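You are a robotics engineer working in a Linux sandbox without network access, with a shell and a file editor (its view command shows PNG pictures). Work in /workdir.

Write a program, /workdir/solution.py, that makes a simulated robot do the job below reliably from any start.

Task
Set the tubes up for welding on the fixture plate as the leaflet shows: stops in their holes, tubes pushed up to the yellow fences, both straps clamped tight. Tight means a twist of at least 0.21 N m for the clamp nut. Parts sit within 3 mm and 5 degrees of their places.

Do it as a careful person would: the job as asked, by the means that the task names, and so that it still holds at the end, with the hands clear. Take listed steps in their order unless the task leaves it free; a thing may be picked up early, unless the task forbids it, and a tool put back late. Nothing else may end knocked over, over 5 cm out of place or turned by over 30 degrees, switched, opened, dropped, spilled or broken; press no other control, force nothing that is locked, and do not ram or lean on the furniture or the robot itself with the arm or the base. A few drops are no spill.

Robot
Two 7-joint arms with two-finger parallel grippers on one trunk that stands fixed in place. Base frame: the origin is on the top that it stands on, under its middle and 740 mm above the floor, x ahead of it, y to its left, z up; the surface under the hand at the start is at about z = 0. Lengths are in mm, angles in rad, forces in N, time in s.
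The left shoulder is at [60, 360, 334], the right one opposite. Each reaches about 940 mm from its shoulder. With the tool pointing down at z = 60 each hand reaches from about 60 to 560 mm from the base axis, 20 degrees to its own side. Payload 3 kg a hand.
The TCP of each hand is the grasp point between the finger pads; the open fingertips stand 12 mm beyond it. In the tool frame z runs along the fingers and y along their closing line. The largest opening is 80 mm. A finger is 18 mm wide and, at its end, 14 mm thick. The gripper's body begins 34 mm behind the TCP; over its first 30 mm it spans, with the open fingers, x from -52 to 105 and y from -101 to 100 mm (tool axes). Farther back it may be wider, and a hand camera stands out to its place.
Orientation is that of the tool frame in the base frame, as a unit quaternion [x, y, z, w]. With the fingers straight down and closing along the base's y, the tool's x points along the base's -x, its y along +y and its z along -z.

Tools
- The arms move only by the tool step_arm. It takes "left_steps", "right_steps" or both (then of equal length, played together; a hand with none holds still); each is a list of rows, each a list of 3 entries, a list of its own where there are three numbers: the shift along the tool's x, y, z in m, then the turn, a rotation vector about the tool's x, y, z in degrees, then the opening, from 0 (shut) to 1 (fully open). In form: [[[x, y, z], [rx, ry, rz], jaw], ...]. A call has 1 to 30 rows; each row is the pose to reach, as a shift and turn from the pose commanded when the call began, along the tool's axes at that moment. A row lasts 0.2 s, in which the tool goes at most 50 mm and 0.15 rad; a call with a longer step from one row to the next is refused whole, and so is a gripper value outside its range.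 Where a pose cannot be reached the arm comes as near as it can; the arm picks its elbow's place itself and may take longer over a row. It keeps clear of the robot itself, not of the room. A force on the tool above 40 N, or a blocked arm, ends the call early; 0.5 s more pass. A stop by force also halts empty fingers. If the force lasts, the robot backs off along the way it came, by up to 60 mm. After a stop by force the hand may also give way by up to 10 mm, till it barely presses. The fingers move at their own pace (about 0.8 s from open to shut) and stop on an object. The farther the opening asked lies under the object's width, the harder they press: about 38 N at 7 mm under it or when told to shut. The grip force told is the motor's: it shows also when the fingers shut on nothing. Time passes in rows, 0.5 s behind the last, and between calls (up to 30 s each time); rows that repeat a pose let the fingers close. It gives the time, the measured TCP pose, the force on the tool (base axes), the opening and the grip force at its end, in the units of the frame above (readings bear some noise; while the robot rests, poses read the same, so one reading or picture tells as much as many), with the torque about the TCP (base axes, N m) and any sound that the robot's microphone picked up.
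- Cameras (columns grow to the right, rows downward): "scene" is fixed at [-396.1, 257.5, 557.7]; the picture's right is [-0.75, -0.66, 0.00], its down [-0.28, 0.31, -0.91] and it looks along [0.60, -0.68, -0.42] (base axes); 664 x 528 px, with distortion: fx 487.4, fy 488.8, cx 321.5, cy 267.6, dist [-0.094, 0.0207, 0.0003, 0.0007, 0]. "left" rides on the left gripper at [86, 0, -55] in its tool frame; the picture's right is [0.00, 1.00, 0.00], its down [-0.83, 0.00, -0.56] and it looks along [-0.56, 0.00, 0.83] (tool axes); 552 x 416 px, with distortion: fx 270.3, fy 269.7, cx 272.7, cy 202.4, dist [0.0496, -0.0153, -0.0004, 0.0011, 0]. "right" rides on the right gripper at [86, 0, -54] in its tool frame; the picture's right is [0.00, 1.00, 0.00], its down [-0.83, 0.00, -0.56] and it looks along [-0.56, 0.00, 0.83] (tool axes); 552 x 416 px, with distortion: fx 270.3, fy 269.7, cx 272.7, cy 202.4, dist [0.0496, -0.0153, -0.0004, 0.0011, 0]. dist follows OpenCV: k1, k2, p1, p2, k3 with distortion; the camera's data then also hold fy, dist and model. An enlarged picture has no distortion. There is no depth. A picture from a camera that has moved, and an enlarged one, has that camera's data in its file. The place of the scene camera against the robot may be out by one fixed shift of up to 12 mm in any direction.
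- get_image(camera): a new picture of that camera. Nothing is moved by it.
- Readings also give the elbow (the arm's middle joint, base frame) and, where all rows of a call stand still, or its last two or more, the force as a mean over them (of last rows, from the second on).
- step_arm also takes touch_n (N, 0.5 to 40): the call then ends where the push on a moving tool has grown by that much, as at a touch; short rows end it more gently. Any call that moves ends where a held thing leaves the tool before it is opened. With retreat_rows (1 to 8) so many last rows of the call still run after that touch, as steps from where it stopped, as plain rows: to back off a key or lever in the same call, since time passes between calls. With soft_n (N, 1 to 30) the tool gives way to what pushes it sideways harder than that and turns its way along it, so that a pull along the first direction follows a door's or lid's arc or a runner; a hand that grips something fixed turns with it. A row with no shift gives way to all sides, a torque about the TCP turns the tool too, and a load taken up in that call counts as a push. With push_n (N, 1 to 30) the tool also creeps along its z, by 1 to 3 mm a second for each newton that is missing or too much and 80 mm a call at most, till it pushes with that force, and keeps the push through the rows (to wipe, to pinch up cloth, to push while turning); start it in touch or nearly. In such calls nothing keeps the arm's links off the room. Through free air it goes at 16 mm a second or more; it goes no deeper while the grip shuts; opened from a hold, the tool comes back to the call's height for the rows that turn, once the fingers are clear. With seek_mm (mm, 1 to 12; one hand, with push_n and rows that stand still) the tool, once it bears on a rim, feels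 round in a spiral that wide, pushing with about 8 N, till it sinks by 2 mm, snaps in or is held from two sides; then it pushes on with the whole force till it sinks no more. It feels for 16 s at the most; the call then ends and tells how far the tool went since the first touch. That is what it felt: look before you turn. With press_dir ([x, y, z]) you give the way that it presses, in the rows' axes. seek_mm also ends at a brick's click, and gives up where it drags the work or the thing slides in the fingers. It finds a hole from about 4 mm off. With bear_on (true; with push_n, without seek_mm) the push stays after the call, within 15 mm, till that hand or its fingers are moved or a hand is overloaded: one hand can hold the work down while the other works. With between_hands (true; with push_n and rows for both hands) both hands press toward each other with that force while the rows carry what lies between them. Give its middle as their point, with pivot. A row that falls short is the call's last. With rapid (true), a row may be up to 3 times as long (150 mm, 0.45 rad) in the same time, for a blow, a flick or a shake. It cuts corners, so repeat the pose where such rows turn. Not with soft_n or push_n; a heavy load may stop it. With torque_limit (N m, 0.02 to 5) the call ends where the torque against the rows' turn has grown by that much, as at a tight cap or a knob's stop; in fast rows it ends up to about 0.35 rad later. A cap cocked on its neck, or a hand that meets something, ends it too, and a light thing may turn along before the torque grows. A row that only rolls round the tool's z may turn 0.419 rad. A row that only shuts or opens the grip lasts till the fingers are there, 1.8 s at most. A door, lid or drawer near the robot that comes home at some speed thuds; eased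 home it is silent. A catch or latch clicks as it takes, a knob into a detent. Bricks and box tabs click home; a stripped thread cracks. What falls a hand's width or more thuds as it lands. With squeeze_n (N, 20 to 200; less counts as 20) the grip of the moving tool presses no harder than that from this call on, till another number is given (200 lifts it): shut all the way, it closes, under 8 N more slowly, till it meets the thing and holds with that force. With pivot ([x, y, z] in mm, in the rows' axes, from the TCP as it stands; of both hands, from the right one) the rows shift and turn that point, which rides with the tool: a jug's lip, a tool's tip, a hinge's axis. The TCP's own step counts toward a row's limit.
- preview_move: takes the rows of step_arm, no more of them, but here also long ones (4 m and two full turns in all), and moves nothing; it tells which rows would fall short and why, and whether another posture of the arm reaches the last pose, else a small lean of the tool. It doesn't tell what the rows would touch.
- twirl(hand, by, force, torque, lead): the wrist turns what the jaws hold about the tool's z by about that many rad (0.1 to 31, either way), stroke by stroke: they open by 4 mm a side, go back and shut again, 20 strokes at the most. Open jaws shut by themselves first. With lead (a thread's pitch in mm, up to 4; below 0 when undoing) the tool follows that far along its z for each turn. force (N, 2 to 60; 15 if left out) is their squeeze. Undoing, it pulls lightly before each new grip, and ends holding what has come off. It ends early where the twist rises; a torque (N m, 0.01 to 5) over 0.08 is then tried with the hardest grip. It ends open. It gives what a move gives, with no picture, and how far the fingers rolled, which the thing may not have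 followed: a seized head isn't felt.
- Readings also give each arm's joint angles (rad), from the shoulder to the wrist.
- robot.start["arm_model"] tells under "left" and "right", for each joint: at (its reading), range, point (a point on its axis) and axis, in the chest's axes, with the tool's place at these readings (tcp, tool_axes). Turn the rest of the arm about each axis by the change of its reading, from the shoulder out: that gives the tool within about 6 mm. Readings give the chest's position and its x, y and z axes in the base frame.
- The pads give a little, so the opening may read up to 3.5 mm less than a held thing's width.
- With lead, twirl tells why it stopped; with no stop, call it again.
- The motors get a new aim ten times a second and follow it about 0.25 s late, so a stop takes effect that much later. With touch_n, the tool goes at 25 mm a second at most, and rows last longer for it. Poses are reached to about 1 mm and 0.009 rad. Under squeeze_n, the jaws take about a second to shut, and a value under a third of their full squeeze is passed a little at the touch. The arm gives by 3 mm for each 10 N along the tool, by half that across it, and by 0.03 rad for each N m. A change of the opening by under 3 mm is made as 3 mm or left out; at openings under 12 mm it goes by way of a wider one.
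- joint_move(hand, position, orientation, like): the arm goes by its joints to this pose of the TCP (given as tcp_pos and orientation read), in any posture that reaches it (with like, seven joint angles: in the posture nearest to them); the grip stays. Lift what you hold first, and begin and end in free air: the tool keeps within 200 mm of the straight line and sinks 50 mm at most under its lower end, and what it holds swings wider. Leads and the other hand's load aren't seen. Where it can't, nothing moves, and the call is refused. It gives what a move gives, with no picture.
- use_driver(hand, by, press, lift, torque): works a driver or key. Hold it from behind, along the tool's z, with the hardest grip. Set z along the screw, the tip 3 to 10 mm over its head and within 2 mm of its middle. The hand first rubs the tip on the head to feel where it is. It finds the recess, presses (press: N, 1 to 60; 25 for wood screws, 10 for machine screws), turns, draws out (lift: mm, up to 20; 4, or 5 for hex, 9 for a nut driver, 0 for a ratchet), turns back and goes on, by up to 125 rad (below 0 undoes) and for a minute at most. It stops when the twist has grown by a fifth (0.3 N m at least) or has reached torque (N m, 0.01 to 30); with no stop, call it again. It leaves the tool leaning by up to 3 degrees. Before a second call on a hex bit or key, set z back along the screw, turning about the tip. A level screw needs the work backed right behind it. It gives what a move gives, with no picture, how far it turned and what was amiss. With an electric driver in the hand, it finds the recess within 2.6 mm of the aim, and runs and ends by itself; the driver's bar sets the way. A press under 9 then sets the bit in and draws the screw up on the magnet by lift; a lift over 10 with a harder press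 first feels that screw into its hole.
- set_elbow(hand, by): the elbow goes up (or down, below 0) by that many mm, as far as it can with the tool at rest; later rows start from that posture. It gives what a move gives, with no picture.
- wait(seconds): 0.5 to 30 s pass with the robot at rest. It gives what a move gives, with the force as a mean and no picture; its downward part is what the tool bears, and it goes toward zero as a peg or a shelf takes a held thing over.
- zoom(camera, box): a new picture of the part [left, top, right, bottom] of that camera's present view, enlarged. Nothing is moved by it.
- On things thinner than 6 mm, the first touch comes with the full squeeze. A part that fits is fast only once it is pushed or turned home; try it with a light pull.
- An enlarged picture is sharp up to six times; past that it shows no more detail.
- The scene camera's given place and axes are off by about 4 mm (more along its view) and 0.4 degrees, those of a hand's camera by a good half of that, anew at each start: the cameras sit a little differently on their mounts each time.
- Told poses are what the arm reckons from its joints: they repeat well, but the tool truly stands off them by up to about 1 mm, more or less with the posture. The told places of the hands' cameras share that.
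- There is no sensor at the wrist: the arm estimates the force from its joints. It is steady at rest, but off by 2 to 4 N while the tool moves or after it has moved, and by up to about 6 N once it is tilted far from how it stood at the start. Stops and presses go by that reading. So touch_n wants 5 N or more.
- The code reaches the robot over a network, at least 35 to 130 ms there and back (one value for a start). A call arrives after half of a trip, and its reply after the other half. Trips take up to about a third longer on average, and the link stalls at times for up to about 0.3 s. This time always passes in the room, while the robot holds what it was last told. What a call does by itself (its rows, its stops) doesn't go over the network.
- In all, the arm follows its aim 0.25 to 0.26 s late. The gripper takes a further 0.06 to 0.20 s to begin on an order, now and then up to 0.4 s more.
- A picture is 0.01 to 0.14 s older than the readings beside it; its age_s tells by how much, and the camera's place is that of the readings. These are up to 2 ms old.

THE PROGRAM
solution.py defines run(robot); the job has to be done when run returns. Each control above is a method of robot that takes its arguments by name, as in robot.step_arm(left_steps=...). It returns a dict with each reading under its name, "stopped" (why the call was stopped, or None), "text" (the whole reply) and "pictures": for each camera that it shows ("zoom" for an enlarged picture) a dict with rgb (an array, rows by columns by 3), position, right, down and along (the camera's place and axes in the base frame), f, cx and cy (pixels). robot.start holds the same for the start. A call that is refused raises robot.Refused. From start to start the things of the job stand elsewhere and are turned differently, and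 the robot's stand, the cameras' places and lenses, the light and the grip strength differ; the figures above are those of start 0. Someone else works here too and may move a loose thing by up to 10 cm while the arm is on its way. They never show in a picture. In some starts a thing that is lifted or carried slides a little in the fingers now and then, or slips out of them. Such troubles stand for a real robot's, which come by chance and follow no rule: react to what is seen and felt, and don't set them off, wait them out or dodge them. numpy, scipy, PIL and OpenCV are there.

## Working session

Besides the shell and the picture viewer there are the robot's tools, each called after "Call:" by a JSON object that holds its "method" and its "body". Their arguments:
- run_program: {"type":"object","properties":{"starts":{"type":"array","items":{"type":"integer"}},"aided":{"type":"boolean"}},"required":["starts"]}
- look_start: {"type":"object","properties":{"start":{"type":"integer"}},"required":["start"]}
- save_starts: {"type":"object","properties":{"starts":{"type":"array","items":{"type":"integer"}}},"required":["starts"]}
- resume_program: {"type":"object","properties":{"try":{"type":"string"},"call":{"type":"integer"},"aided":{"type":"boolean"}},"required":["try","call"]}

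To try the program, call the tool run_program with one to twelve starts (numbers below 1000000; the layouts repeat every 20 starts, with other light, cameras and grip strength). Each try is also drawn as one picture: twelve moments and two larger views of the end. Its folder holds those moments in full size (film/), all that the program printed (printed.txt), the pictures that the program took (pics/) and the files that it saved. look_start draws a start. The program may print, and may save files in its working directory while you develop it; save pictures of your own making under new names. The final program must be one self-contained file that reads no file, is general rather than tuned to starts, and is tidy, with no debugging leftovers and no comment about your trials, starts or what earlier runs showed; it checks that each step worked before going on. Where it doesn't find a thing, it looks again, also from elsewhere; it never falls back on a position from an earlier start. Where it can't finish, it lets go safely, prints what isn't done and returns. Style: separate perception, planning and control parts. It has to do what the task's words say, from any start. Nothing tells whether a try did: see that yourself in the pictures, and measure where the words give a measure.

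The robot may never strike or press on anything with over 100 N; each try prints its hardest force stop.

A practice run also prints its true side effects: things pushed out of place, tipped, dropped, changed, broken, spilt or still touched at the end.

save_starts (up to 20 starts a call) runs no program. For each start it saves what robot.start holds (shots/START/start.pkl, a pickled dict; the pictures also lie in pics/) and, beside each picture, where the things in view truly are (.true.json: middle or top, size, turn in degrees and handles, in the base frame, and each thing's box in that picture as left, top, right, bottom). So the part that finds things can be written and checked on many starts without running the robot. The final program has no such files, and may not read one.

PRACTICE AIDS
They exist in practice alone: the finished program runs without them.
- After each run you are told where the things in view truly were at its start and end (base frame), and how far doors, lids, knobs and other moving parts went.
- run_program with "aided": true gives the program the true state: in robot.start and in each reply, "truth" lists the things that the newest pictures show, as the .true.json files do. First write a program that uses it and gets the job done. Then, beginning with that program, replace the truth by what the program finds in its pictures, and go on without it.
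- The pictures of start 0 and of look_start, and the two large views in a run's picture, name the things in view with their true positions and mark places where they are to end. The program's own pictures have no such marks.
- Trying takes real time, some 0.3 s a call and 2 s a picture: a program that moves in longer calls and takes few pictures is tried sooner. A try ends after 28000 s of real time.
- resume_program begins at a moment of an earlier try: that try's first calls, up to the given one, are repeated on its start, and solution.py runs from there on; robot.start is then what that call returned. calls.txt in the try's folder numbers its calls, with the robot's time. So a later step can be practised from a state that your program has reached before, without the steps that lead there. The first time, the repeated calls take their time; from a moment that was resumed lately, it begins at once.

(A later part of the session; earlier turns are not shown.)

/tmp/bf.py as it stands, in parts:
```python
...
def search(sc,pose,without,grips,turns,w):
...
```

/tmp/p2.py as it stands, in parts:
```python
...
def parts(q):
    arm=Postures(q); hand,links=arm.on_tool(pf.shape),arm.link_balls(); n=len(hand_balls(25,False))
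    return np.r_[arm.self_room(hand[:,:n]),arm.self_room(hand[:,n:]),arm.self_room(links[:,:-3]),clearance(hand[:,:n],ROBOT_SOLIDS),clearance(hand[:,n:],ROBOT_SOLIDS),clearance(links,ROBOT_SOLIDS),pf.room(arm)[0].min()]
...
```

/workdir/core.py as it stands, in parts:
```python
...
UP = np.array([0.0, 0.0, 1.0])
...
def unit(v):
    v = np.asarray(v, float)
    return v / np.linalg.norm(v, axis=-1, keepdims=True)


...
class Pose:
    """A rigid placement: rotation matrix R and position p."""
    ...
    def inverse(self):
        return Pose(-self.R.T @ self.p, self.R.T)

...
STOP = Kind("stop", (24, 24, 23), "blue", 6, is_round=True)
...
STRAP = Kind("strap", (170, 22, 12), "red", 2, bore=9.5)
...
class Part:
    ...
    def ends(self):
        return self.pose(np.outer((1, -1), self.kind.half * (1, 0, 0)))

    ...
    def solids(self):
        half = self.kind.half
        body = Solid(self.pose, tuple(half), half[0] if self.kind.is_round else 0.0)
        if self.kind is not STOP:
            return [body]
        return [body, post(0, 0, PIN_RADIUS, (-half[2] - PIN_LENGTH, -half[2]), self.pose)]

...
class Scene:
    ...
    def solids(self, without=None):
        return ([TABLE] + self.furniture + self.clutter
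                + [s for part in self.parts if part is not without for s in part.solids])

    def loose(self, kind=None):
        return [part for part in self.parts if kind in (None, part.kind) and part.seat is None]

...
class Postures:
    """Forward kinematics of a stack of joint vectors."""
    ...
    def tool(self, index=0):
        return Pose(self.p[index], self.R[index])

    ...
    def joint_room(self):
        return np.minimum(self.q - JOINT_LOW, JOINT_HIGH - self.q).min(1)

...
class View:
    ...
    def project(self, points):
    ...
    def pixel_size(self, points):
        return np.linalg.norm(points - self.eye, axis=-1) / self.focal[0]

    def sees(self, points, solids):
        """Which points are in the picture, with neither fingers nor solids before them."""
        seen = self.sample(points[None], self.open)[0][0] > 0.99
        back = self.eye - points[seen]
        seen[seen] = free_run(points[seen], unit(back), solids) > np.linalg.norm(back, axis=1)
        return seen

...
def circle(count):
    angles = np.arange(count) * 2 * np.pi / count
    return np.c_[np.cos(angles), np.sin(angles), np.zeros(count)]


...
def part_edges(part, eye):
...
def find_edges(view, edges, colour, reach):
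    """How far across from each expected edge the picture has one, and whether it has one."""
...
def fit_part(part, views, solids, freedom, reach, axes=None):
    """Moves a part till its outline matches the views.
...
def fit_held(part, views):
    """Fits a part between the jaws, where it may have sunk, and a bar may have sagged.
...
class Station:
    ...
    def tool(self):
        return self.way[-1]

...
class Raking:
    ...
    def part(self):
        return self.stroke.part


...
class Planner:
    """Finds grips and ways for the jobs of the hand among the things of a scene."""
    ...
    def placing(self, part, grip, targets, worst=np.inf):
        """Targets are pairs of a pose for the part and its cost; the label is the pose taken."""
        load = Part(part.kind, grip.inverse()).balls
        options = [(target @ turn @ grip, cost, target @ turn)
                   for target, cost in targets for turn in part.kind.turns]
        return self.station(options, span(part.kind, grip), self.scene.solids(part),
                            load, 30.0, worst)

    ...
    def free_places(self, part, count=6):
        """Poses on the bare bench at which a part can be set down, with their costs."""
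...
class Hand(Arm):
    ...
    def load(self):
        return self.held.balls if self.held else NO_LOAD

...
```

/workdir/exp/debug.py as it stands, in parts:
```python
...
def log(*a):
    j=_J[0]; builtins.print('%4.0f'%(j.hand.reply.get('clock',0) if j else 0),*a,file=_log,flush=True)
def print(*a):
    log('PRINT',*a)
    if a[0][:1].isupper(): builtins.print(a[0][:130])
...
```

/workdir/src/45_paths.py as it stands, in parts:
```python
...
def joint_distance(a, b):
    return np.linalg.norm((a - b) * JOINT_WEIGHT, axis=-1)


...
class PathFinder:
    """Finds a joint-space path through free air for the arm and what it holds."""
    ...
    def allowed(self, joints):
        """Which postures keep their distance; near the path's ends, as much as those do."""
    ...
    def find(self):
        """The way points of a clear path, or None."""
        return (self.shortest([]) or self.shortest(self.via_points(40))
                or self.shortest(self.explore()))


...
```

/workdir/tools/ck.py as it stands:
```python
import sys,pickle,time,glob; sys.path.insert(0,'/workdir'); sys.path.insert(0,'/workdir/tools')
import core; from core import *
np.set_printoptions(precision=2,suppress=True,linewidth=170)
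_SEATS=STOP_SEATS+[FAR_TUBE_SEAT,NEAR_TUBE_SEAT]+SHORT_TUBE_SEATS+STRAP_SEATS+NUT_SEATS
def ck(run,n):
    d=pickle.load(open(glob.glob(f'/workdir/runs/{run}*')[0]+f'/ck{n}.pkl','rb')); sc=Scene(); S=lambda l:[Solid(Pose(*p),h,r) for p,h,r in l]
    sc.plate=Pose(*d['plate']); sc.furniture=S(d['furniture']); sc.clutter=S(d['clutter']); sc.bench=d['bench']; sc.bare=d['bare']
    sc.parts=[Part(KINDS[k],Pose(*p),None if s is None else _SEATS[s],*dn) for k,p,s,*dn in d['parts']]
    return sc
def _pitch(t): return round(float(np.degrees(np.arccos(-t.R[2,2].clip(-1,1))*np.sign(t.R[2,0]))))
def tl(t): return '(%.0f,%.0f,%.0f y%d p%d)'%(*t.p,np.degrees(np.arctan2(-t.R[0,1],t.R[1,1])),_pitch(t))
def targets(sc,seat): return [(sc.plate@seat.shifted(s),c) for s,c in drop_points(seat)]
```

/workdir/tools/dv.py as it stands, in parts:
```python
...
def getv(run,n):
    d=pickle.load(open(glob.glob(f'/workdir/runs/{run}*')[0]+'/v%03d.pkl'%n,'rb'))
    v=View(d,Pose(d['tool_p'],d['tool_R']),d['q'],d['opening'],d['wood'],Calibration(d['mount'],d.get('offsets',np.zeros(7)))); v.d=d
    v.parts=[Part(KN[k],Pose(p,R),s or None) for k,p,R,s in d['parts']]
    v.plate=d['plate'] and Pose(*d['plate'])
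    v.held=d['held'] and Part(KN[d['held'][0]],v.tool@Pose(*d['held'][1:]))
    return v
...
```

```bash
cd /workdir && export OMP_NUM_THREADS=1 && cat > /tmp/a.py <<'EOF'
import sys; sys.path.insert(0,'/workdir/tools')
from dv import getv
from ck import *
v=getv('052_start240',69); part=v.held
closing = v.tool.R[:, 1]; across = unit(np.cross(closing, UP)); axes = np.c_[across, closing, np.cross(across, closing)]
for fr in ((0.6,0.5,1.2,.008,.01,.008),(0.6,0.5,4,.008,.1,.008),(2,0.5,2,.008,.02,.008)):
    f=fit_part(part,[v],[],fr,6.0,axes); print(f.match,f.ends,(f.part.pose.p-part.pose.p)@v.tool.R,np.degrees(Rotation.from_matrix(f.part.pose.R@part.pose.R.T).as_rotvec()@v.tool.R))
e=part_edges(part,v.eye); 
for reach in (6,3.6,2,1.2,0):
    g,ok=find_edges(v,e,'red',reach); u=v.project(e.points); m=(u[:,1]<25)&(u[:,1]>0)
    print(reach,g[m],ok[m],v.pixel_size(e.points[m])[0])
sc=ck('052_start240',14); pl=Planner(sc)
s=sc.loose(STRAP)[0]; sc.parts.remove(s); held=Part(STRAP,Pose(*v.d['held'][1:]))
print(len(sc.bare),sc.bare[:,:2].round().tolist(),[str(p) for p in sc.loose()],[(c.pose.p,c.half) for c in sc.clutter])
print([(p.p,c) for p,c in pl.free_places(held)])
EOF
python3 /tmp/a.py
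```

```text
0.425 0.125 [-0.53 -0.29  0.28] [-0.02  0.06  0.08]
0.475 0.175 [-0.66 -0.23  0.86] [-0.02  0.47  0.03]
0.4625 0.1625 [-0.73 -0.28  0.46] [-0.02  0.16  0.08]
6 [-0.72 -0.7  -0.7  -0.7  -0.71 -0.71 -0.71] [ True  True  True  True  True  True  True] 0.20572798569390807
3.6 [-0.72 -0.7  -0.7  -0.7  -0.71 -0.71 -0.71] [ True  True  True  True  True  True  True] 0.20572798569390807
2 [-0.72 -0.7  -0.7  -0.7  -0.71 -0.71 -0.71] [ True  True  True  True  True  True  True] 0.20572798569390807
1.2 [-0.46 -0.46 -0.46 -0.46 -0.46 -0.56 -0.57] [False False False False False False False] 0.20572798569390807
0 [-0.36 -0.36 -0.36 -0.36 -0.36 -0.36 -0.36] [False False False False False False False] 0.20572798569390807
626 [[-52.0, -840.0], [-52.0, -816.0], [-52.0, -792.0], [-52.0, -768.0], [-52.0, -744.0], [-52.0, -720.0], [-52.0, -696.0], [-52.0, -672.0], [-52.0, -648.0], [-52.0, -624.0], [-52.0, -600.0], [-52.0, -576.0], [-52.0, -552.0], [-52.0, -528.0], [-52.0, -504.0], [-52.0, -480.0], [-52.0, -240.0], [-52.0, -216.0], [-52.0, -192.0], [-52.0, -168.0], [-52.0, -144.0], [-52.0, -120.0], [-52.0, -96.0], [-52.0, -72.0], [-28.0, -840.0], [-28.0, -816.0], [-28.0, -792.0], [-28.0, -768.0], [-28.0, -744.0], [-28.0, -720.0], [-28.0, -696.0], [-28.0, -672.0], [-28.0, -648.0], [-28.0, -624.0], [-28.0, -600.0], [-28.0, -576.0], [-28.0, -552.0], [-28.0, -528.0], [-28.0, -504.0], [-28.0, -480.0], [-28.0, -240.0], [-28.0, -216.0], [-28.0, -192.0], [-28.0, -168.0], [-28.0, -144.0], [-28.0, -120.0], [-28.0, -96.0], [-4.0, -840.0], [-4.0, -816.0], [-4.0, -792.0], [-4.0, -768.0], [-4.0, -744.0], [-4.0, -720.0], [-4.0, -696.0], [-4.0, -672.0], [-4.0, -648.0], [-4.0, -624.0], [-4.0, -600.0], [-4.0, -576.0], [-4.0, -552.0], [-4.0, -528.0], [-4.0, -504.0], [-4.0, -480.0], [-4.0, -240.0], [-4.0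, -216.0], [-4.0, -192.0], [-4.0, -168.0], [-4.0, -144.0], [-4.0, -120.0], [-4.0, -96.0], [20.0, -840.0], [20.0, -816.0], [20.0, -792.0], [20.0, -768.0], [20.0, -744.0], [20.0, -720.0], [20.0, -696.0], [20.0, -672.0], [20.0, -648.0], [20.0, -624.0], [20.0, -600.0], [20.0, -576.0], [20.0, -552.0], [20.0, -528.0], [20.0, -504.0], [20.0, -480.0], [20.0, -216.0], [20.0, -192.0], [20.0, -168.0], [20.0, -144.0], [20.0, -120.0], [20.0, -96.0], [44.0, -840.0], [44.0, -816.0], [44.0, -792.0], [44.0, -768.0], [44.0, -744.0], [44.0, -720.0], [44.0, -696.0], [44.0, -672.0], [44.0, -648.0], [44.0, -624.0], [44.0, -600.0], [44.0, -576.0], [44.0, -552.0], [44.0, -528.0], [44.0, -504.0], [44.0, -216.0], [44.0, -192.0], [44.0, -168.0], [44.0, -144.0], [44.0, -120.0], [44.0, -96.0], [44.0, -72.0], [68.0, -840.0], [68.0, -816.0], [68.0, -792.0], [68.0, -768.0], [68.0, -744.0], [68.0, -720.0], [68.0, -696.0], [68.0, -672.0], [68.0, -648.0], [68.0, -624.0], [68.0, -600.0], [68.0, -576.0], [68.0, -552.0], [68.0, -528.0], [68.0, -504.0], [68.0, -216.0], [68.0, -192.0], [68.0, -168.0], [68.0, -144.0], [68.0, -120.0], [68.0, -96.0], [68.0, -72.0], [68.0, -48.0], [92.0, -840.0], [92.0, -816.0], [92.0, -792.0], [92.0, -768.0], [92.0, -744.0], [92.0, -720.0], [92.0, -696.0], [92.0, -672.0], [92.0, -648.0], [92.0, -624.0], [92.0, -600.0], [92.0, -576.0], [92.0, -552.0], [92.0, -528.0], [92.0, -504.0], [92.0, -480.0], [92.0, -240.0], [92.0, -216.0], [92.0, -192.0], [92.0, -168.0], [92.0, -144.0], [92.0, -120.0], [92.0, -96.0], [92.0, -72.0], [92.0, -48.0], [116.0, -840.0], [116.0, -816.0], [116.0, -792.0], [116.0, -768.0], [116.0, -744.0], [116.0, -720.0], [116.0, -696.0], [116.0, -672.0], [116.0, -648.0], [116.0, -624.0], [116.0, -600.0], [116.0, -576.0], [116.0, -552.0], [116.0, -528.0], [116.0, -504.0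], [116.0, -480.0], [116.0, -456.0], [116.0, -264.0], [116.0, -240.0], [116.0, -216.0], [116.0, -192.0], [116.0, -168.0], [116.0, -144.0], [116.0, -120.0], [116.0, -96.0], [116.0, -72.0], [116.0, -48.0], [140.0, -840.0], [140.0, -816.0], [140.0, -792.0], [140.0, -768.0], [140.0, -744.0], [140.0, -720.0], [140.0, -696.0], [140.0, -672.0], [140.0, -648.0], [140.0, -624.0], [140.0, -600.0], [140.0, -576.0], [140.0, -552.0], [140.0, -528.0], [140.0, -504.0], [140.0, -480.0], [140.0, -456.0], [140.0, -432.0], [140.0, -288.0], [140.0, -264.0], [140.0, -240.0], [140.0, -216.0], [140.0, -192.0], [140.0, -168.0], [140.0, -144.0], [140.0, -120.0], [140.0, -96.0], [140.0, -72.0], [140.0, -48.0], [164.0, -840.0], [164.0, -816.0], [164.0, -792.0], [164.0, -768.0], [164.0, -744.0], [164.0, -720.0], [164.0, -696.0], [164.0, -672.0], [164.0, -288.0], [164.0, -264.0], [164.0, -240.0], [164.0, -216.0], [164.0, -192.0], [164.0, -168.0], [164.0, -144.0], [164.0, -120.0], [164.0, -96.0], [164.0, -72.0], [164.0, -48.0], [188.0, -864.0], [188.0, -840.0], [188.0, -816.0], [188.0, -792.0], [188.0, -768.0], [188.0, -744.0], [188.0, -720.0], [188.0, -696.0], [188.0, -264.0], [188.0, -240.0], [188.0, -216.0], [188.0, -192.0], [188.0, -168.0], [188.0, -144.0], [188.0, -120.0], [188.0, -96.0], [188.0, -72.0], [188.0, -48.0], [212.0, -864.0], [212.0, -840.0], [212.0, -816.0], [212.0, -792.0], [212.0, -768.0], [212.0, -744.0], [212.0, -720.0], [212.0, -696.0], [212.0, -264.0], [212.0, -240.0], [212.0, -216.0], [212.0, -192.0], [212.0, -168.0], [212.0, -144.0], [212.0, -120.0], [212.0, -96.0], [212.0, -72.0], [212.0, -48.0], [236.0, -840.0], [236.0, -816.0], [236.0, -792.0], [236.0, -768.0], [236.0, -744.0], [236.0, -720.0], [236.0, -696.0], [236.0, -240.0], [236.0, -216.0], [236.0, -192.0], [236.0, -168.0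], [236.0, -144.0], [236.0, -120.0], [236.0, -96.0], [236.0, -72.0], [236.0, -48.0], [260.0, -840.0], [260.0, -816.0], [260.0, -792.0], [260.0, -768.0], [260.0, -744.0], [260.0, -720.0], [260.0, -696.0], [260.0, -264.0], [260.0, -240.0], [260.0, -216.0], [260.0, -192.0], [260.0, -168.0], [260.0, -144.0], [260.0, -120.0], [260.0, -96.0], [260.0, -72.0], [260.0, -48.0], [284.0, -840.0], [284.0, -816.0], [284.0, -792.0], [284.0, -768.0], [284.0, -744.0], [284.0, -720.0], [284.0, -696.0], [284.0, -264.0], [284.0, -240.0], [284.0, -216.0], [284.0, -192.0], [284.0, -168.0], [284.0, -144.0], [284.0, -120.0], [284.0, -96.0], [284.0, -72.0], [284.0, -48.0], [308.0, -864.0], [308.0, -840.0], [308.0, -816.0], [308.0, -792.0], [308.0, -768.0], [308.0, -744.0], [308.0, -720.0], [308.0, -696.0], [308.0, -264.0], [308.0, -240.0], [308.0, -192.0], [308.0, -168.0], [308.0, -144.0], [308.0, -120.0], [308.0, -96.0], [308.0, -72.0], [308.0, -48.0], [332.0, -840.0], [332.0, -816.0], [332.0, -792.0], [332.0, -768.0], [332.0, -744.0], [332.0, -720.0], [332.0, -696.0], [332.0, -264.0], [332.0, -168.0], [332.0, -144.0], [332.0, -120.0], [332.0, -96.0], [332.0, -72.0], [332.0, -48.0], [356.0, -840.0], [356.0, -816.0], [356.0, -792.0], [356.0, -768.0], [356.0, -744.0], [356.0, -720.0], [356.0, -696.0], [356.0, -168.0], [356.0, -144.0], [356.0, -120.0], [356.0, -96.0], [356.0, -72.0], [356.0, -48.0], [380.0, -840.0], [380.0, -816.0], [380.0, -792.0], [380.0, -768.0], [380.0, -744.0], [380.0, -720.0], [380.0, -696.0], [380.0, -192.0], [380.0, -168.0], [380.0, -144.0], [380.0, -120.0], [380.0, -96.0], [380.0, -72.0], [380.0, -48.0], [404.0, -840.0], [404.0, -816.0], [404.0, -792.0], [404.0, -768.0], [404.0, -744.0], [404.0, -720.0], [404.0, -696.0], [404.0, -264.0], [404.0, -192.0], [404.0, -168.0],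 [404.0, -144.0], [404.0, -120.0], [404.0, -96.0], [404.0, -72.0], [428.0, -840.0], [428.0, -816.0], [428.0, -792.0], [428.0, -768.0], [428.0, -744.0], [428.0, -720.0], [428.0, -696.0], [428.0, -672.0], [428.0, -264.0], [428.0, -240.0], [428.0, -216.0], [428.0, -192.0], [428.0, -168.0], [428.0, -144.0], [428.0, -120.0], [428.0, -96.0], [428.0, -72.0], [452.0, -840.0], [452.0, -816.0], [452.0, -792.0], [452.0, -768.0], [452.0, -744.0], [452.0, -720.0], [452.0, -696.0], [452.0, -672.0], [452.0, -648.0], [452.0, -624.0], [452.0, -600.0], [452.0, -576.0], [452.0, -552.0], [452.0, -528.0], [452.0, -504.0], [452.0, -480.0], [452.0, -456.0], [452.0, -432.0], [452.0, -408.0], [452.0, -384.0], [452.0, -360.0], [452.0, -336.0], [452.0, -312.0], [452.0, -288.0], [452.0, -264.0], [452.0, -240.0], [452.0, -216.0], [452.0, -192.0], [452.0, -168.0], [452.0, -144.0], [452.0, -120.0], [452.0, -96.0], [452.0, -72.0], [452.0, -48.0], [476.0, -840.0], [476.0, -816.0], [476.0, -792.0], [476.0, -768.0], [476.0, -744.0], [476.0, -720.0], [476.0, -696.0], [476.0, -672.0], [476.0, -648.0], [476.0, -624.0], [476.0, -600.0], [476.0, -576.0], [476.0, -552.0], [476.0, -528.0], [476.0, -504.0], [476.0, -480.0], [476.0, -456.0], [476.0, -432.0], [476.0, -408.0], [476.0, -384.0], [476.0, -360.0], [476.0, -336.0], [476.0, -312.0], [476.0, -288.0], [476.0, -264.0], [476.0, -240.0], [476.0, -216.0], [476.0, -192.0], [476.0, -168.0], [476.0, -144.0], [476.0, -120.0], [476.0, -96.0], [476.0, -72.0], [500.0, -840.0], [500.0, -816.0], [500.0, -792.0], [500.0, -768.0], [500.0, -744.0], [500.0, -720.0], [500.0, -696.0], [500.0, -672.0], [500.0, -648.0], [500.0, -624.0], [500.0, -600.0], [500.0, -576.0], [500.0, -552.0], [500.0, -528.0], [500.0, -504.0], [500.0, -480.0], [500.0, -456.0], [500.0, -432.0], [500.0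, -408.0], [500.0, -384.0], [500.0, -360.0], [500.0, -336.0], [500.0, -312.0], [500.0, -288.0], [500.0, -264.0], [500.0, -240.0], [500.0, -216.0], [500.0, -192.0], [500.0, -168.0], [500.0, -144.0], [500.0, -120.0], [500.0, -96.0], [500.0, -72.0], [524.0, -840.0], [524.0, -816.0], [524.0, -792.0], [524.0, -768.0], [524.0, -744.0], [524.0, -720.0], [524.0, -696.0], [524.0, -192.0], [524.0, -168.0], [524.0, -144.0], [524.0, -120.0], [524.0, -96.0], [524.0, -72.0], [524.0, -48.0], [548.0, -840.0], [548.0, -816.0], [548.0, -792.0], [548.0, -768.0], [548.0, -744.0], [548.0, -720.0], [548.0, -696.0], [548.0, -192.0], [548.0, -168.0], [548.0, -144.0], [548.0, -120.0], [548.0, -96.0], [548.0, -72.0], [548.0, -48.0], [572.0, -840.0], [572.0, -816.0], [572.0, -792.0], [572.0, -768.0], [572.0, -744.0], [572.0, -720.0], [572.0, -696.0], [572.0, -192.0], [572.0, -168.0], [572.0, -144.0], [572.0, -120.0], [572.0, -96.0], [572.0, -72.0], [572.0, -48.0], [596.0, -840.0], [596.0, -816.0], [596.0, -792.0], [596.0, -768.0], [596.0, -744.0], [596.0, -720.0], [596.0, -696.0], [596.0, -192.0], [596.0, -168.0], [596.0, -144.0], [596.0, -120.0], [596.0, -96.0], [596.0, -72.0], [596.0, -48.0], [620.0, -840.0], [620.0, -816.0], [620.0, -792.0], [620.0, -768.0], [620.0, -744.0], [620.0, -720.0], [620.0, -696.0], [620.0, -192.0], [620.0, -168.0], [620.0, -144.0], [620.0, -120.0], [620.0, -96.0], [620.0, -72.0], [620.0, -48.0], [644.0, -864.0], [644.0, -840.0], [644.0, -816.0], [644.0, -792.0], [644.0, -768.0], [644.0, -744.0], [644.0, -720.0], [644.0, -696.0], [644.0, -192.0], [644.0, -168.0], [644.0, -144.0], [644.0, -120.0], [644.0, -96.0], [644.0, -72.0], [644.0, -48.0], [668.0, -864.0], [668.0, -840.0], [668.0, -816.0], [668.0, -792.0], [668.0, -768.0], [668.0, -744.0], [668.0, -720.0], [668.0,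 -696.0], [668.0, -192.0], [668.0, -168.0], [668.0, -144.0], [668.0, -120.0], [668.0, -96.0], [668.0, -72.0], [668.0, -48.0], [692.0, -840.0], [692.0, -816.0], [692.0, -792.0], [692.0, -768.0], [692.0, -744.0], [692.0, -720.0], [692.0, -696.0], [692.0, -192.0], [692.0, -168.0], [692.0, -144.0], [692.0, -120.0], [692.0, -96.0], [692.0, -72.0], [692.0, -48.0]] ['the nut at (471, -543)', 'the nut at (491, -436)'] [(array([253.,  72.,  23.]), (23.0, 18.0, 23.0)), (array([329.7,  72.1,  25. ]), (22.708751678466797, 17.9653377532959, 25.0)), (array([414.,  -6.,   9.]), (24.798988342285156, 24.798988342285156, 9.0)), (array([414.,  66.,   9.]), (25.0, 25.0, 9.0)), (array([486.,  -6.,  11.]), (25.0, 25.0, 11.0)), (array([485.,  66.,  11.]), (25.0, 24.0, 11.0)), (array([258.5,  -6.5,  24. ]), (24.798988342285156, 24.091880798339844, 24.0)), (array([331.,  -6.,  24.]), (25.0, 24.0, 24.0))]
[(array([  92.  , -648.  ,    5.66]), np.float64(0.0)), (array([ 308.  , -192.  ,    5.66]), np.float64(0.07836985787954975)), (array([ 356.  , -168.  ,    5.66]), np.float64(0.11580036126675819)), (array([  92.  , -696.  ,    5.66]), np.float64(0.13762382502714687)), (array([ 260.  , -168.  ,    5.66]), np.float64(0.1680893567639461)), (array([ 428.  , -144.  ,    5.66]), np.float64(0.3165674398343994))]
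```

```bash
cd /workdir && export OMP_NUM_THREADS=1 && cat > /tmp/a.py <<'EOF'
import sys; sys.path.insert(0,'/workdir/tools')
from dv import getv
from ck import *
v=getv('052_start240',69); part=v.held
sc=ck('052_start240',14); pl=Planner(sc)
s=sc.loose(STRAP)[0]; sc.parts.remove(s); held=Part(STRAP,Pose(*v.d['held'][1:]))
q=v.d['q']+v.d['offsets']; print(q,Postures(q).joint_room())
for i in range(3):
    st=pl.placing(held,held.pose.inverse(),pl.free_places(held)); print(st and tl(st.tool))
    if not st: break
    costs = st.costs + 0.5 * joint_distance(st.postures, q)
    goal=st.postures[costs.argmin()]
    pf=PathFinder(sc.solids(),v.d['opening'],held.balls,q,goal); t=time.time(); p=pf.find(); print(goal,p and len(p),time.time()-t,pf.allowed(q[None]),pf.allowed(goal[None]),pf.ends[0][1].min(),pf.ends[0][2])
    pl.failed.append(st.tool)
L=pickle.load(open('runs/052_start240/legs.pkl','rb'))
for l in L[-4:]: print(np.array(l[0]),np.array(l[1]),l[2],l[3],l[6][:50])
EOF
python3 /tmp/a.py; tail -30 runs/052_start240/calls.txt | cut -c1-200
```

```text
[-1.24  0.26  0.81  2.51  2.73 -0.48 -0.08] [0.09]
None
[-1.05  0.38  0.55  2.31  1.79 -0.08 -0.38] [-1.14  0.37  0.69  2.33  2.08 -0.18 -0.23] [-1.148, 0.374, 0.707, 2.337, 2.028, -0.187, -0.173] strap clock: 869.9
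left_tcp_pos: [361.1, 429.3, 420.3]
l
[-1.15  0.37  0.71  2.34  2.03 -0.19 -0.17] [-1.21  0.36  0.81  2.33  2.43 -0.29 -0.13] [-1.213, 0.367, 0.815, 2.334, 2.405, -0.288, -0.106] strap clock: 871.2
left_tcp_pos: [361.1, 429.4, 420.2]
l
[-1.21  0.37  0.81  2.33  2.4  -0.29 -0.11] [-1.28  0.36  0.92  2.33  2.78 -0.39 -0.04] [-1.323, 0.374, 0.979, 2.344, 2.704, -0.391, 0.033] strap clock: 872.4
left_tcp_pos: [361.0, 429.4, 420.2]
l
[-1.32  0.37  0.98  2.34  2.7  -0.39  0.03] [-1.24  0.25  0.81  2.51  2.74 -0.48 -0.09] [-1.237, 0.257, 0.806, 2.512, 2.735, -0.483, -0.082] strap clock: 873.5
left_tcp_pos: [361.1, 429.4, 420.2]
l
465 827.0 s joint_move
466 828.9 s joint_move
467 830.8 s joint_move
468 832.6 s joint_move
469 834.6 s joint_move
470 836.9 s joint_move
471 838.9 s joint_move
472 839.0 s get_image
473 839.2 s preview_move
474 841.4 s step_arm
475 845.8 s step_arm
476 847.0 s step_arm
477 848.7 s step_arm
478 853.2 s joint_move
479 853.4 s get_image
480 853.5 s preview_move
481 856.8 s step_arm
482 858.4 s step_arm
483 859.9 s step_arm
484 861.5 s step_arm
485 862.9 s joint_move
486 864.3 s joint_move
487 865.6 s joint_move
488 867.0 s joint_move
489 868.7 s joint_move
490 869.9 s joint_move
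491 871.2 s joint_move
492 872.4 s joint_move
493 873.5 s joint_move
494 873.6 s get_image
```

```bash
cd /workdir && export OMP_NUM_THREADS=1 && grep -n "SOFT_OUTLINE =\|GLARE =\|TUBE_SHEEN =\|UNSEEN_ENDS =" src/*.py; cat > tools/heldstat.py <<'EOF'
import sys,re; sys.path.insert(0,'/workdir/tools')
from dv import getv
from ck import *
out={}
for d in sorted(glob.glob('runs/05[0-2]_start*')):
    for l in open(d+'/log.txt'):
        m=re.search(r'held v(\d+)',l)
        if m:
            v=getv(d[5:],int(m[1]))
            if v.held.kind is STOP: continue
            f=fit_held(v.held,[v]); out[d[5:],int(m[1])]=(v.held.kind.name,f.match,f.ends,(f.part.pose.p-v.held.pose.p)@v.tool.R,np.degrees(Rotation.from_matrix(f.part.pose.R@v.held.pose.R.T).as_rotvec()@v.tool.R))
pickle.dump(out,open(sys.argv[1],'wb'))
EOF
time python3 tools/heldstat.py /tmp/h0.pkl; python3 - <<'EOF'
import pickle,numpy as np
np.set_printoptions(precision=2,suppress=True,linewidth=170)
o=pickle.load(open('/tmp/h0.pkl','rb'))
for k in ('long tube','short tube','strap','nut'):
    print(k,np.percentile([v[1] for v in o.values() if v[0]==k],[0,5,10,25,50]))
for k,v in o.items():
    if v[1]<0.7: print(k,*v)
EOF
```

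```text
src/30_views.py:8:TUBE_SHEEN = 1.5         # by which the light makes that top look narrower or wider
src/30_views.py:9:SOFT_OUTLINE = 0.7       # over which the sheen on a stop blurs its outline
src/30_views.py:10:UNSEEN_ENDS = 0.6        # what the ends of a bar count for where they are not in view
src/30_views.py:11:GLARE = 0.8              # the contrast at which brightness tells an edge better than colour
long tube [0.58 0.72 0.76 0.86 0.92]
short tube [0.54 0.74 0.81 0.89 1.  ]
strap [0.35 0.7  0.74 0.96 1.  ]
nut [0.5  0.69 0.79 0.91 1.  ]
('050_start207', 38) short tube 0.6551724137931034 0.3571428571428571 [-0.23  0.29  0.04] [ 0.03  0.38 -0.39]
('050_start208', 45) short tube 0.5357142857142857 0.3571428571428571 [-0.03 -0.   -0.45] [-0.01  0.07 -0.22]
('051_start214', 35) long tube 0.5833333333333334 0.6 [-0.01 -0.71 -0.1 ] [-0.1   0.45 -0.32]
('051_start215', 57) short tube 0.6818181818181818 1.0 [-0.3   0.29 -0.4 ] [ 0.04  0.49 -0.07]
('051_start216', 92) nut 0.6875 0.6 [0.04 0.16 0.06] [ 0.02 -0.07  0.  ]
('052_start240', 69) strap 0.425 0.125 [-0.53 -0.29  0.28] [-0.02  0.06  0.08]
('052_start243', 54) long tube 0.6764705882352942 0.6 [ 0.   -0.2   1.38] [-0.03  0.18  0.1 ]
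('052_start248', 45) short tube 0.55 0.25 [-0.17  0.5  -0.48] [ 0.06  0.35 -0.29]
('052_start248', 75) strap 0.35 0.05 [-0.28  0.1   0.37] [ 0.   -0.02  0.11]
('052_start248', 86) strap 0.4625 0.1625 [-0.12 -0.02 -0.32] [-0.    0.09 -0.03]
('052_start256', 69) nut 0.6875 0.6 [-0.1   0.13 -0.57] [ 0.02 -0.06  0.  ]
('052_start258', 38) long tube 0.6666666666666666 0.6 [-0.   -0.04 -0.69] [-0.    0.15  0.29]
('052_start258', 86) nut 0.5 0.6 [-0.03  0.06 -0.22] [ 0.01 -0.01 -0.  ]
('052_start258', 95) nut 0.5 0.6 [ 0.    0.04 -0.21] [-0.   -0.03  0.  ]
('052_start258', 104) nut 0.5625 0.6 [-0.01 -0.04 -0.12] [-0. -0.  0.]
('052_start259', 80) strap 0.6928571428571428 0.39285714285714285 [-0.07  0.26 -0.2 ] [0.01 0.08 0.25]
real	0m13.605s
user	0m13.041s
sys	0m0.595s
```

```bash
cd /workdir && export OMP_NUM_THREADS=1 && cat > /tmp/b.py <<'EOF'
import sys; sys.path.insert(0,'/workdir/tools')
from dv import *
ims=[]
for run,n,box in (('052_start258',86,(190,230,350,390)),('052_start258',104,(190,230,350,390)),('052_start248',45,(130,0,430,300)),('052_start248',75,(130,0,430,300))):
    v=getv(run,n); k=640/(box[2]-box[0]) if 0 else 400/(box[2]-box[0])
    im=cv2.resize(v.rgb[box[1]:box[3],box[0]:box[2],::-1].clip(0,255).astype(np.uint8),(400,400),interpolation=cv2.INTER_CUBIC)
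    f=fit_held(v.held,[v]); e=part_edges(f.part,v.eye); vis=v.sees(e.points,[]); e=e[vis]
    g,ok=find_edges(v,e,v.held.kind.colour,0)
    for u,o in zip((v.project(e.points)-box[:2]+0.5)*k,ok): cv2.circle(im,(int(u[0]),int(u[1])),2,(0,255,0) if o else (255,0,255),-1)
    ims.append(im)
cv2.imwrite('v/t.png',np.hstack(ims))
EOF
python3 /tmp/b.py
```

```text
(no output)
```

View /workdir/v/t.png

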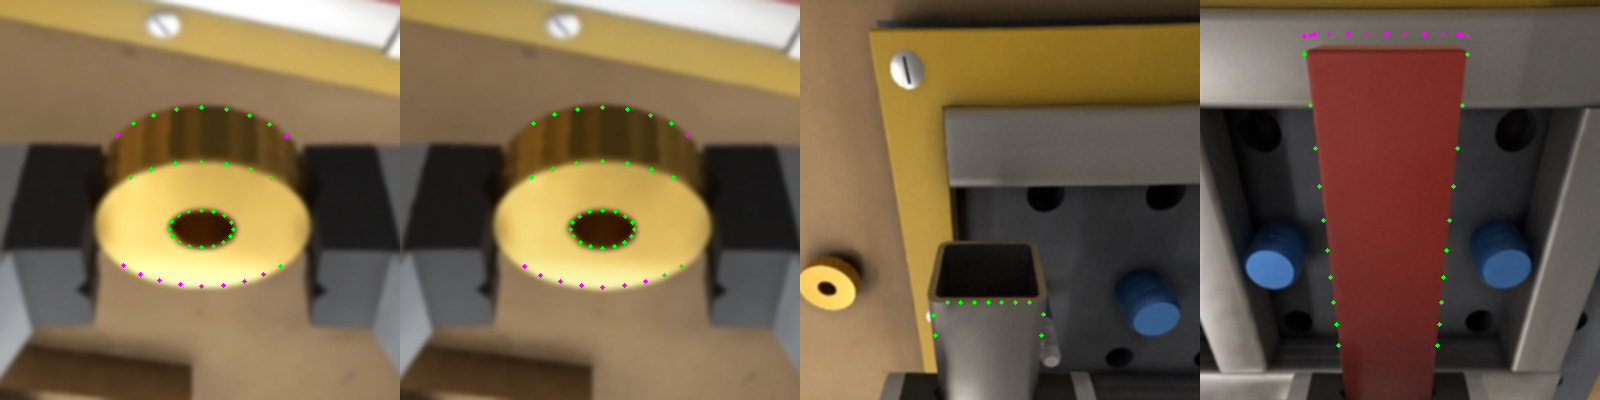

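```bash
cd /workdir && export OMP_NUM_THREADS=1 && cat > /tmp/b.py <<'EOF'
import sys; sys.path.insert(0,'/workdir/tools')
from dv import *
ims=[]
for run,n in (('052_start240',69),('052_start248',75),('052_start248',86),('052_start259',80),('051_start216',72),('051_start216',73)):
    box=(195,0,355,416); v=getv(run,n); k=1.6
    im=cv2.resize(v.rgb[box[1]:box[3],box[0]:box[2],::-1].clip(0,255).astype(np.uint8),None,fx=k,fy=k,interpolation=cv2.INTER_CUBIC)
    f=fit_held(v.held,[v]); e=part_edges(f.part,v.eye); vis=v.sees(e.points,[]); e=e[vis]
    g,ok=find_edges(v,e,v.held.kind.colour,0); print(run,n,f.match,f.ends,v.d['mount'][:3],g[~e.outer],ok[~e.outer].astype(int))
    for u,o in zip((v.project(e.points)-box[:2]+0.5)*k,ok): cv2.circle(im,(int(u[0]),int(u[1])),1,(0,255,0) if o else (255,0,255),-1)
    ims.append(im)
cv2.imwrite('v/t.png',np.hstack(ims))
EOF
python3 /tmp/b.py; sed -n 1,94p src/30_views.py
```

```text
052_start240 69 0.425 0.125 [-1.3 -0.   2.4] [-0.7 -0.9 -0.8 -0.9 -0.7 -0.8 -0.8 -0.3 -0.6 -0.6 -0.6 -0.8 -0.8 -0.9 -0.9 -0.8] [0 0 0 0 0 0 0 0 0 0 0 0 0 0 0 0]
052_start248 75 0.35 0.05 [ 0.4 -0.3  0.6] [-0.3 -0.3 -0.1  0.1 -0.8 -0.7  0.1 -0.8 -0.8 -0.8 -0.8 -0.8 -0.7 -0.9 -0.7 -0.9] [1 0 1 1 0 0 0 0 0 0 0 0 0 0 0 0]
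052_start248 86 0.4625 0.1625 [ 0.4 -0.3  0.6] [-0.9 -0.9 -0.8 -0.9 -0.9 -0.8 -0.3 -0.2 -0.8 -0.8 -0.8 -0.8 -0.9 -0.9 -0.9 -0.9] [0 0 0 0 0 0 0 0 0 0 0 0 0 0 0 0]
052_start259 80 0.6928571428571428 0.39285714285714285 [ 0.8 -0.5  7.2] [-0.2 -0.1 -0.   0.  -0.7  0.1 -0.  -0.  -0.1 -0.8 -0.8 -0.8 -0.8 -0.8 -0.8 -0.2] [1 1 1 1 0 0 1 1 0 0 0 0 0 0 0 1]
051_start216 72 0.8048780487804879 0.7142857142857143 [ 3.   0.2 -0.4] [-0.5 -0.3 -0.8  0.2 -0.2 -0.1  0.1 -0.2  0.2  0.7 -0.8 -0.1 -0.5 -0.2 -0.2 -0.1] [1 0 0 1 1 0 0 0 1 1 0 1 0 1 1 1]
051_start216 73 0.7692307692307693 0.8928571428571428 [ 3.   0.2 -0.4] [-0.7  0.7  0.2 -0.7  0.2  0.2 -0.4  0.2  0.4 -0.5 -0.1 -0.2  0.3  0.7 -0.2  0.4] [1 1 1 1 0 1 1 1 1 1 1 0 0 1 1 1]


# ======================================================================================
# Perception: pictures and the outlines in them
# ======================================================================================

TUBE_CORNER = 0.6        # by which the rounding takes a tube's bright top in
TUBE_SHEEN = 1.5         # by which the light makes that top look narrower or wider
SOFT_OUTLINE = 0.7       # over which the sheen on a stop blurs its outline
UNSEEN_ENDS = 0.6        # what the ends of a bar count for where they are not in view
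GLARE = 0.8              # the contrast at which brightness tells an edge better than colour
FINGER_HULLS = [box_surface((-11, 11), (-1.5, 16), (-8, 14), 30),
                np.vstack([box_surface((-11, 11), (4, 16), (-6, 10), 30),
                           box_surface((-13, 13), (8, 30), (-36, -20), 30)])]


def log_chroma(rgb):
    level = np.log(rgb + 4.0)
    return np.stack([level[..., 0] - level[..., 1], level[..., 2] - level[..., 1]], -1)


def wood_chroma(picture):
    """The bench's colour under the present light, against which other colours are told."""
    chroma = log_chroma(cv2.GaussianBlur(picture["rgb"].astype(np.float32), (0, 0), 1.5))
    chroma = chroma.reshape(-1, 2)
    warmth = chroma[:, 0] - chroma[:, 1]
    middle = np.median(chroma[warmth > np.percentile(warmth, 70)], 0)
    for _ in range(5):
        middle = np.median(chroma[np.linalg.norm(chroma - middle, axis=1) < 0.12], 0)
    return middle


def ramp(value, low, high):
    return np.clip((value - low) / (high - low), 0, 1).astype(np.float32)


class Calibration:
    """How the camera truly sits on the hand, and by how much the joints' readings are off."""

    def __init__(self, mount=(0.0,) * 6, offsets=(0.0,) * 7):
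        self.mount, self.offsets = np.array(mount), np.array(offsets)

    def corrected(self, told, readings):
        """The true pose of something on the hand, from the one that the arm reckons."""
        return Postures(readings + self.offsets).tool() @ Postures(readings).tool().inverse() @ told

    def camera(self, view):
        return self.corrected(view.told, view.readings).nudged(self.mount)


class View:
    """A picture of the hand camera, with the camera's pose and maps of its colours."""

    def __init__(self, picture, tool, readings, opening, wood, calibration):
        axes = np.c_[picture["right"], picture["down"], picture["along"]]
        self.told = Pose(picture["position"], Rotation.from_matrix(axes).as_matrix())
        self.tool, self.readings = tool, readings
        self.camera = calibration.camera(self)
        self.focal = np.array([picture["f"], picture.get("fy", picture["f"])])
        self.centre = np.array([picture["cx"], picture["cy"]])
        self.distortion = np.array(picture.get("dist", np.zeros(5)), float)
        self.rgb = cv2.GaussianBlur(picture["rgb"].astype(np.float32), (0, 0), 0.8)
        self.light = cv2.GaussianBlur((picture["rgb"] / np.float32(255)) ** 2.2, (0, 0), 0.8)
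        self.chroma = (log_chroma(self.rgb) - wood).astype(np.float32)
        red, blue = np.moveaxis(self.chroma, -1, 0)
        self.colours = {
            "blue": ramp(blue - red, 0.68, 0.95),
            "red": ramp(red, 0.3, 0.5),
            "brass": ramp(-blue, 0.14, 0.28) * ramp(-abs(red), -0.35, -0.25),
            "steel": ramp(blue - red, 0.2, 0.34) * ramp(red - blue, -0.9, -0.7),
            "wood": ramp(-abs(blue + 0.03), -0.2, -0.13) * ramp(-abs(red), -0.16, -0.09)}
        self.open = self.beside_fingers(opening) * self.mask_of(self.passes_arm)

    def beside_fingers(self, opening):
        mask = np.zeros(self.rgb.shape[:2], np.uint8)
        mask[2:-2, 2:-2] = 1
        for hull, side in itertools.product(FINGER_HULLS, (1, -1)):
            corners = self.project(self.tool((hull + (0, opening / 2, 0)) * (1, side, 1)))
            cv2.fillConvexPoly(mask, cv2.convexHull(corners.round().astype(np.int32)), 0)
        return mask.astype(np.float32)

    def passes_arm(self, ways):
        """Which rays from the eye pass the arm's own shoulder and elbow."""
        balls = Postures(self.readings).upper_arm_balls()[0]
        offsets = balls[:, :3] - self.eye
        misses = (offsets ** 2).sum(1) - np.maximum(ways @ offsets.T, 0) ** 2
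        return (misses > balls[:, 3] ** 2).all(1)

    def mask_of(self, test):
        """The mask of the picture where the directions of its rays pass a test."""
        rows, columns = self.rgb.shape[:2]
        pixels = np.stack(np.meshgrid(np.arange(1.5, columns, 4), np.arange(1.5, rows, 4)), -1)
        passed = test(unit(self.rays(pixels.reshape(-1, 2))) @ self.camera.R.T)
        coarse = passed.reshape(pixels.shape[:2]).astype(np.float32)
```

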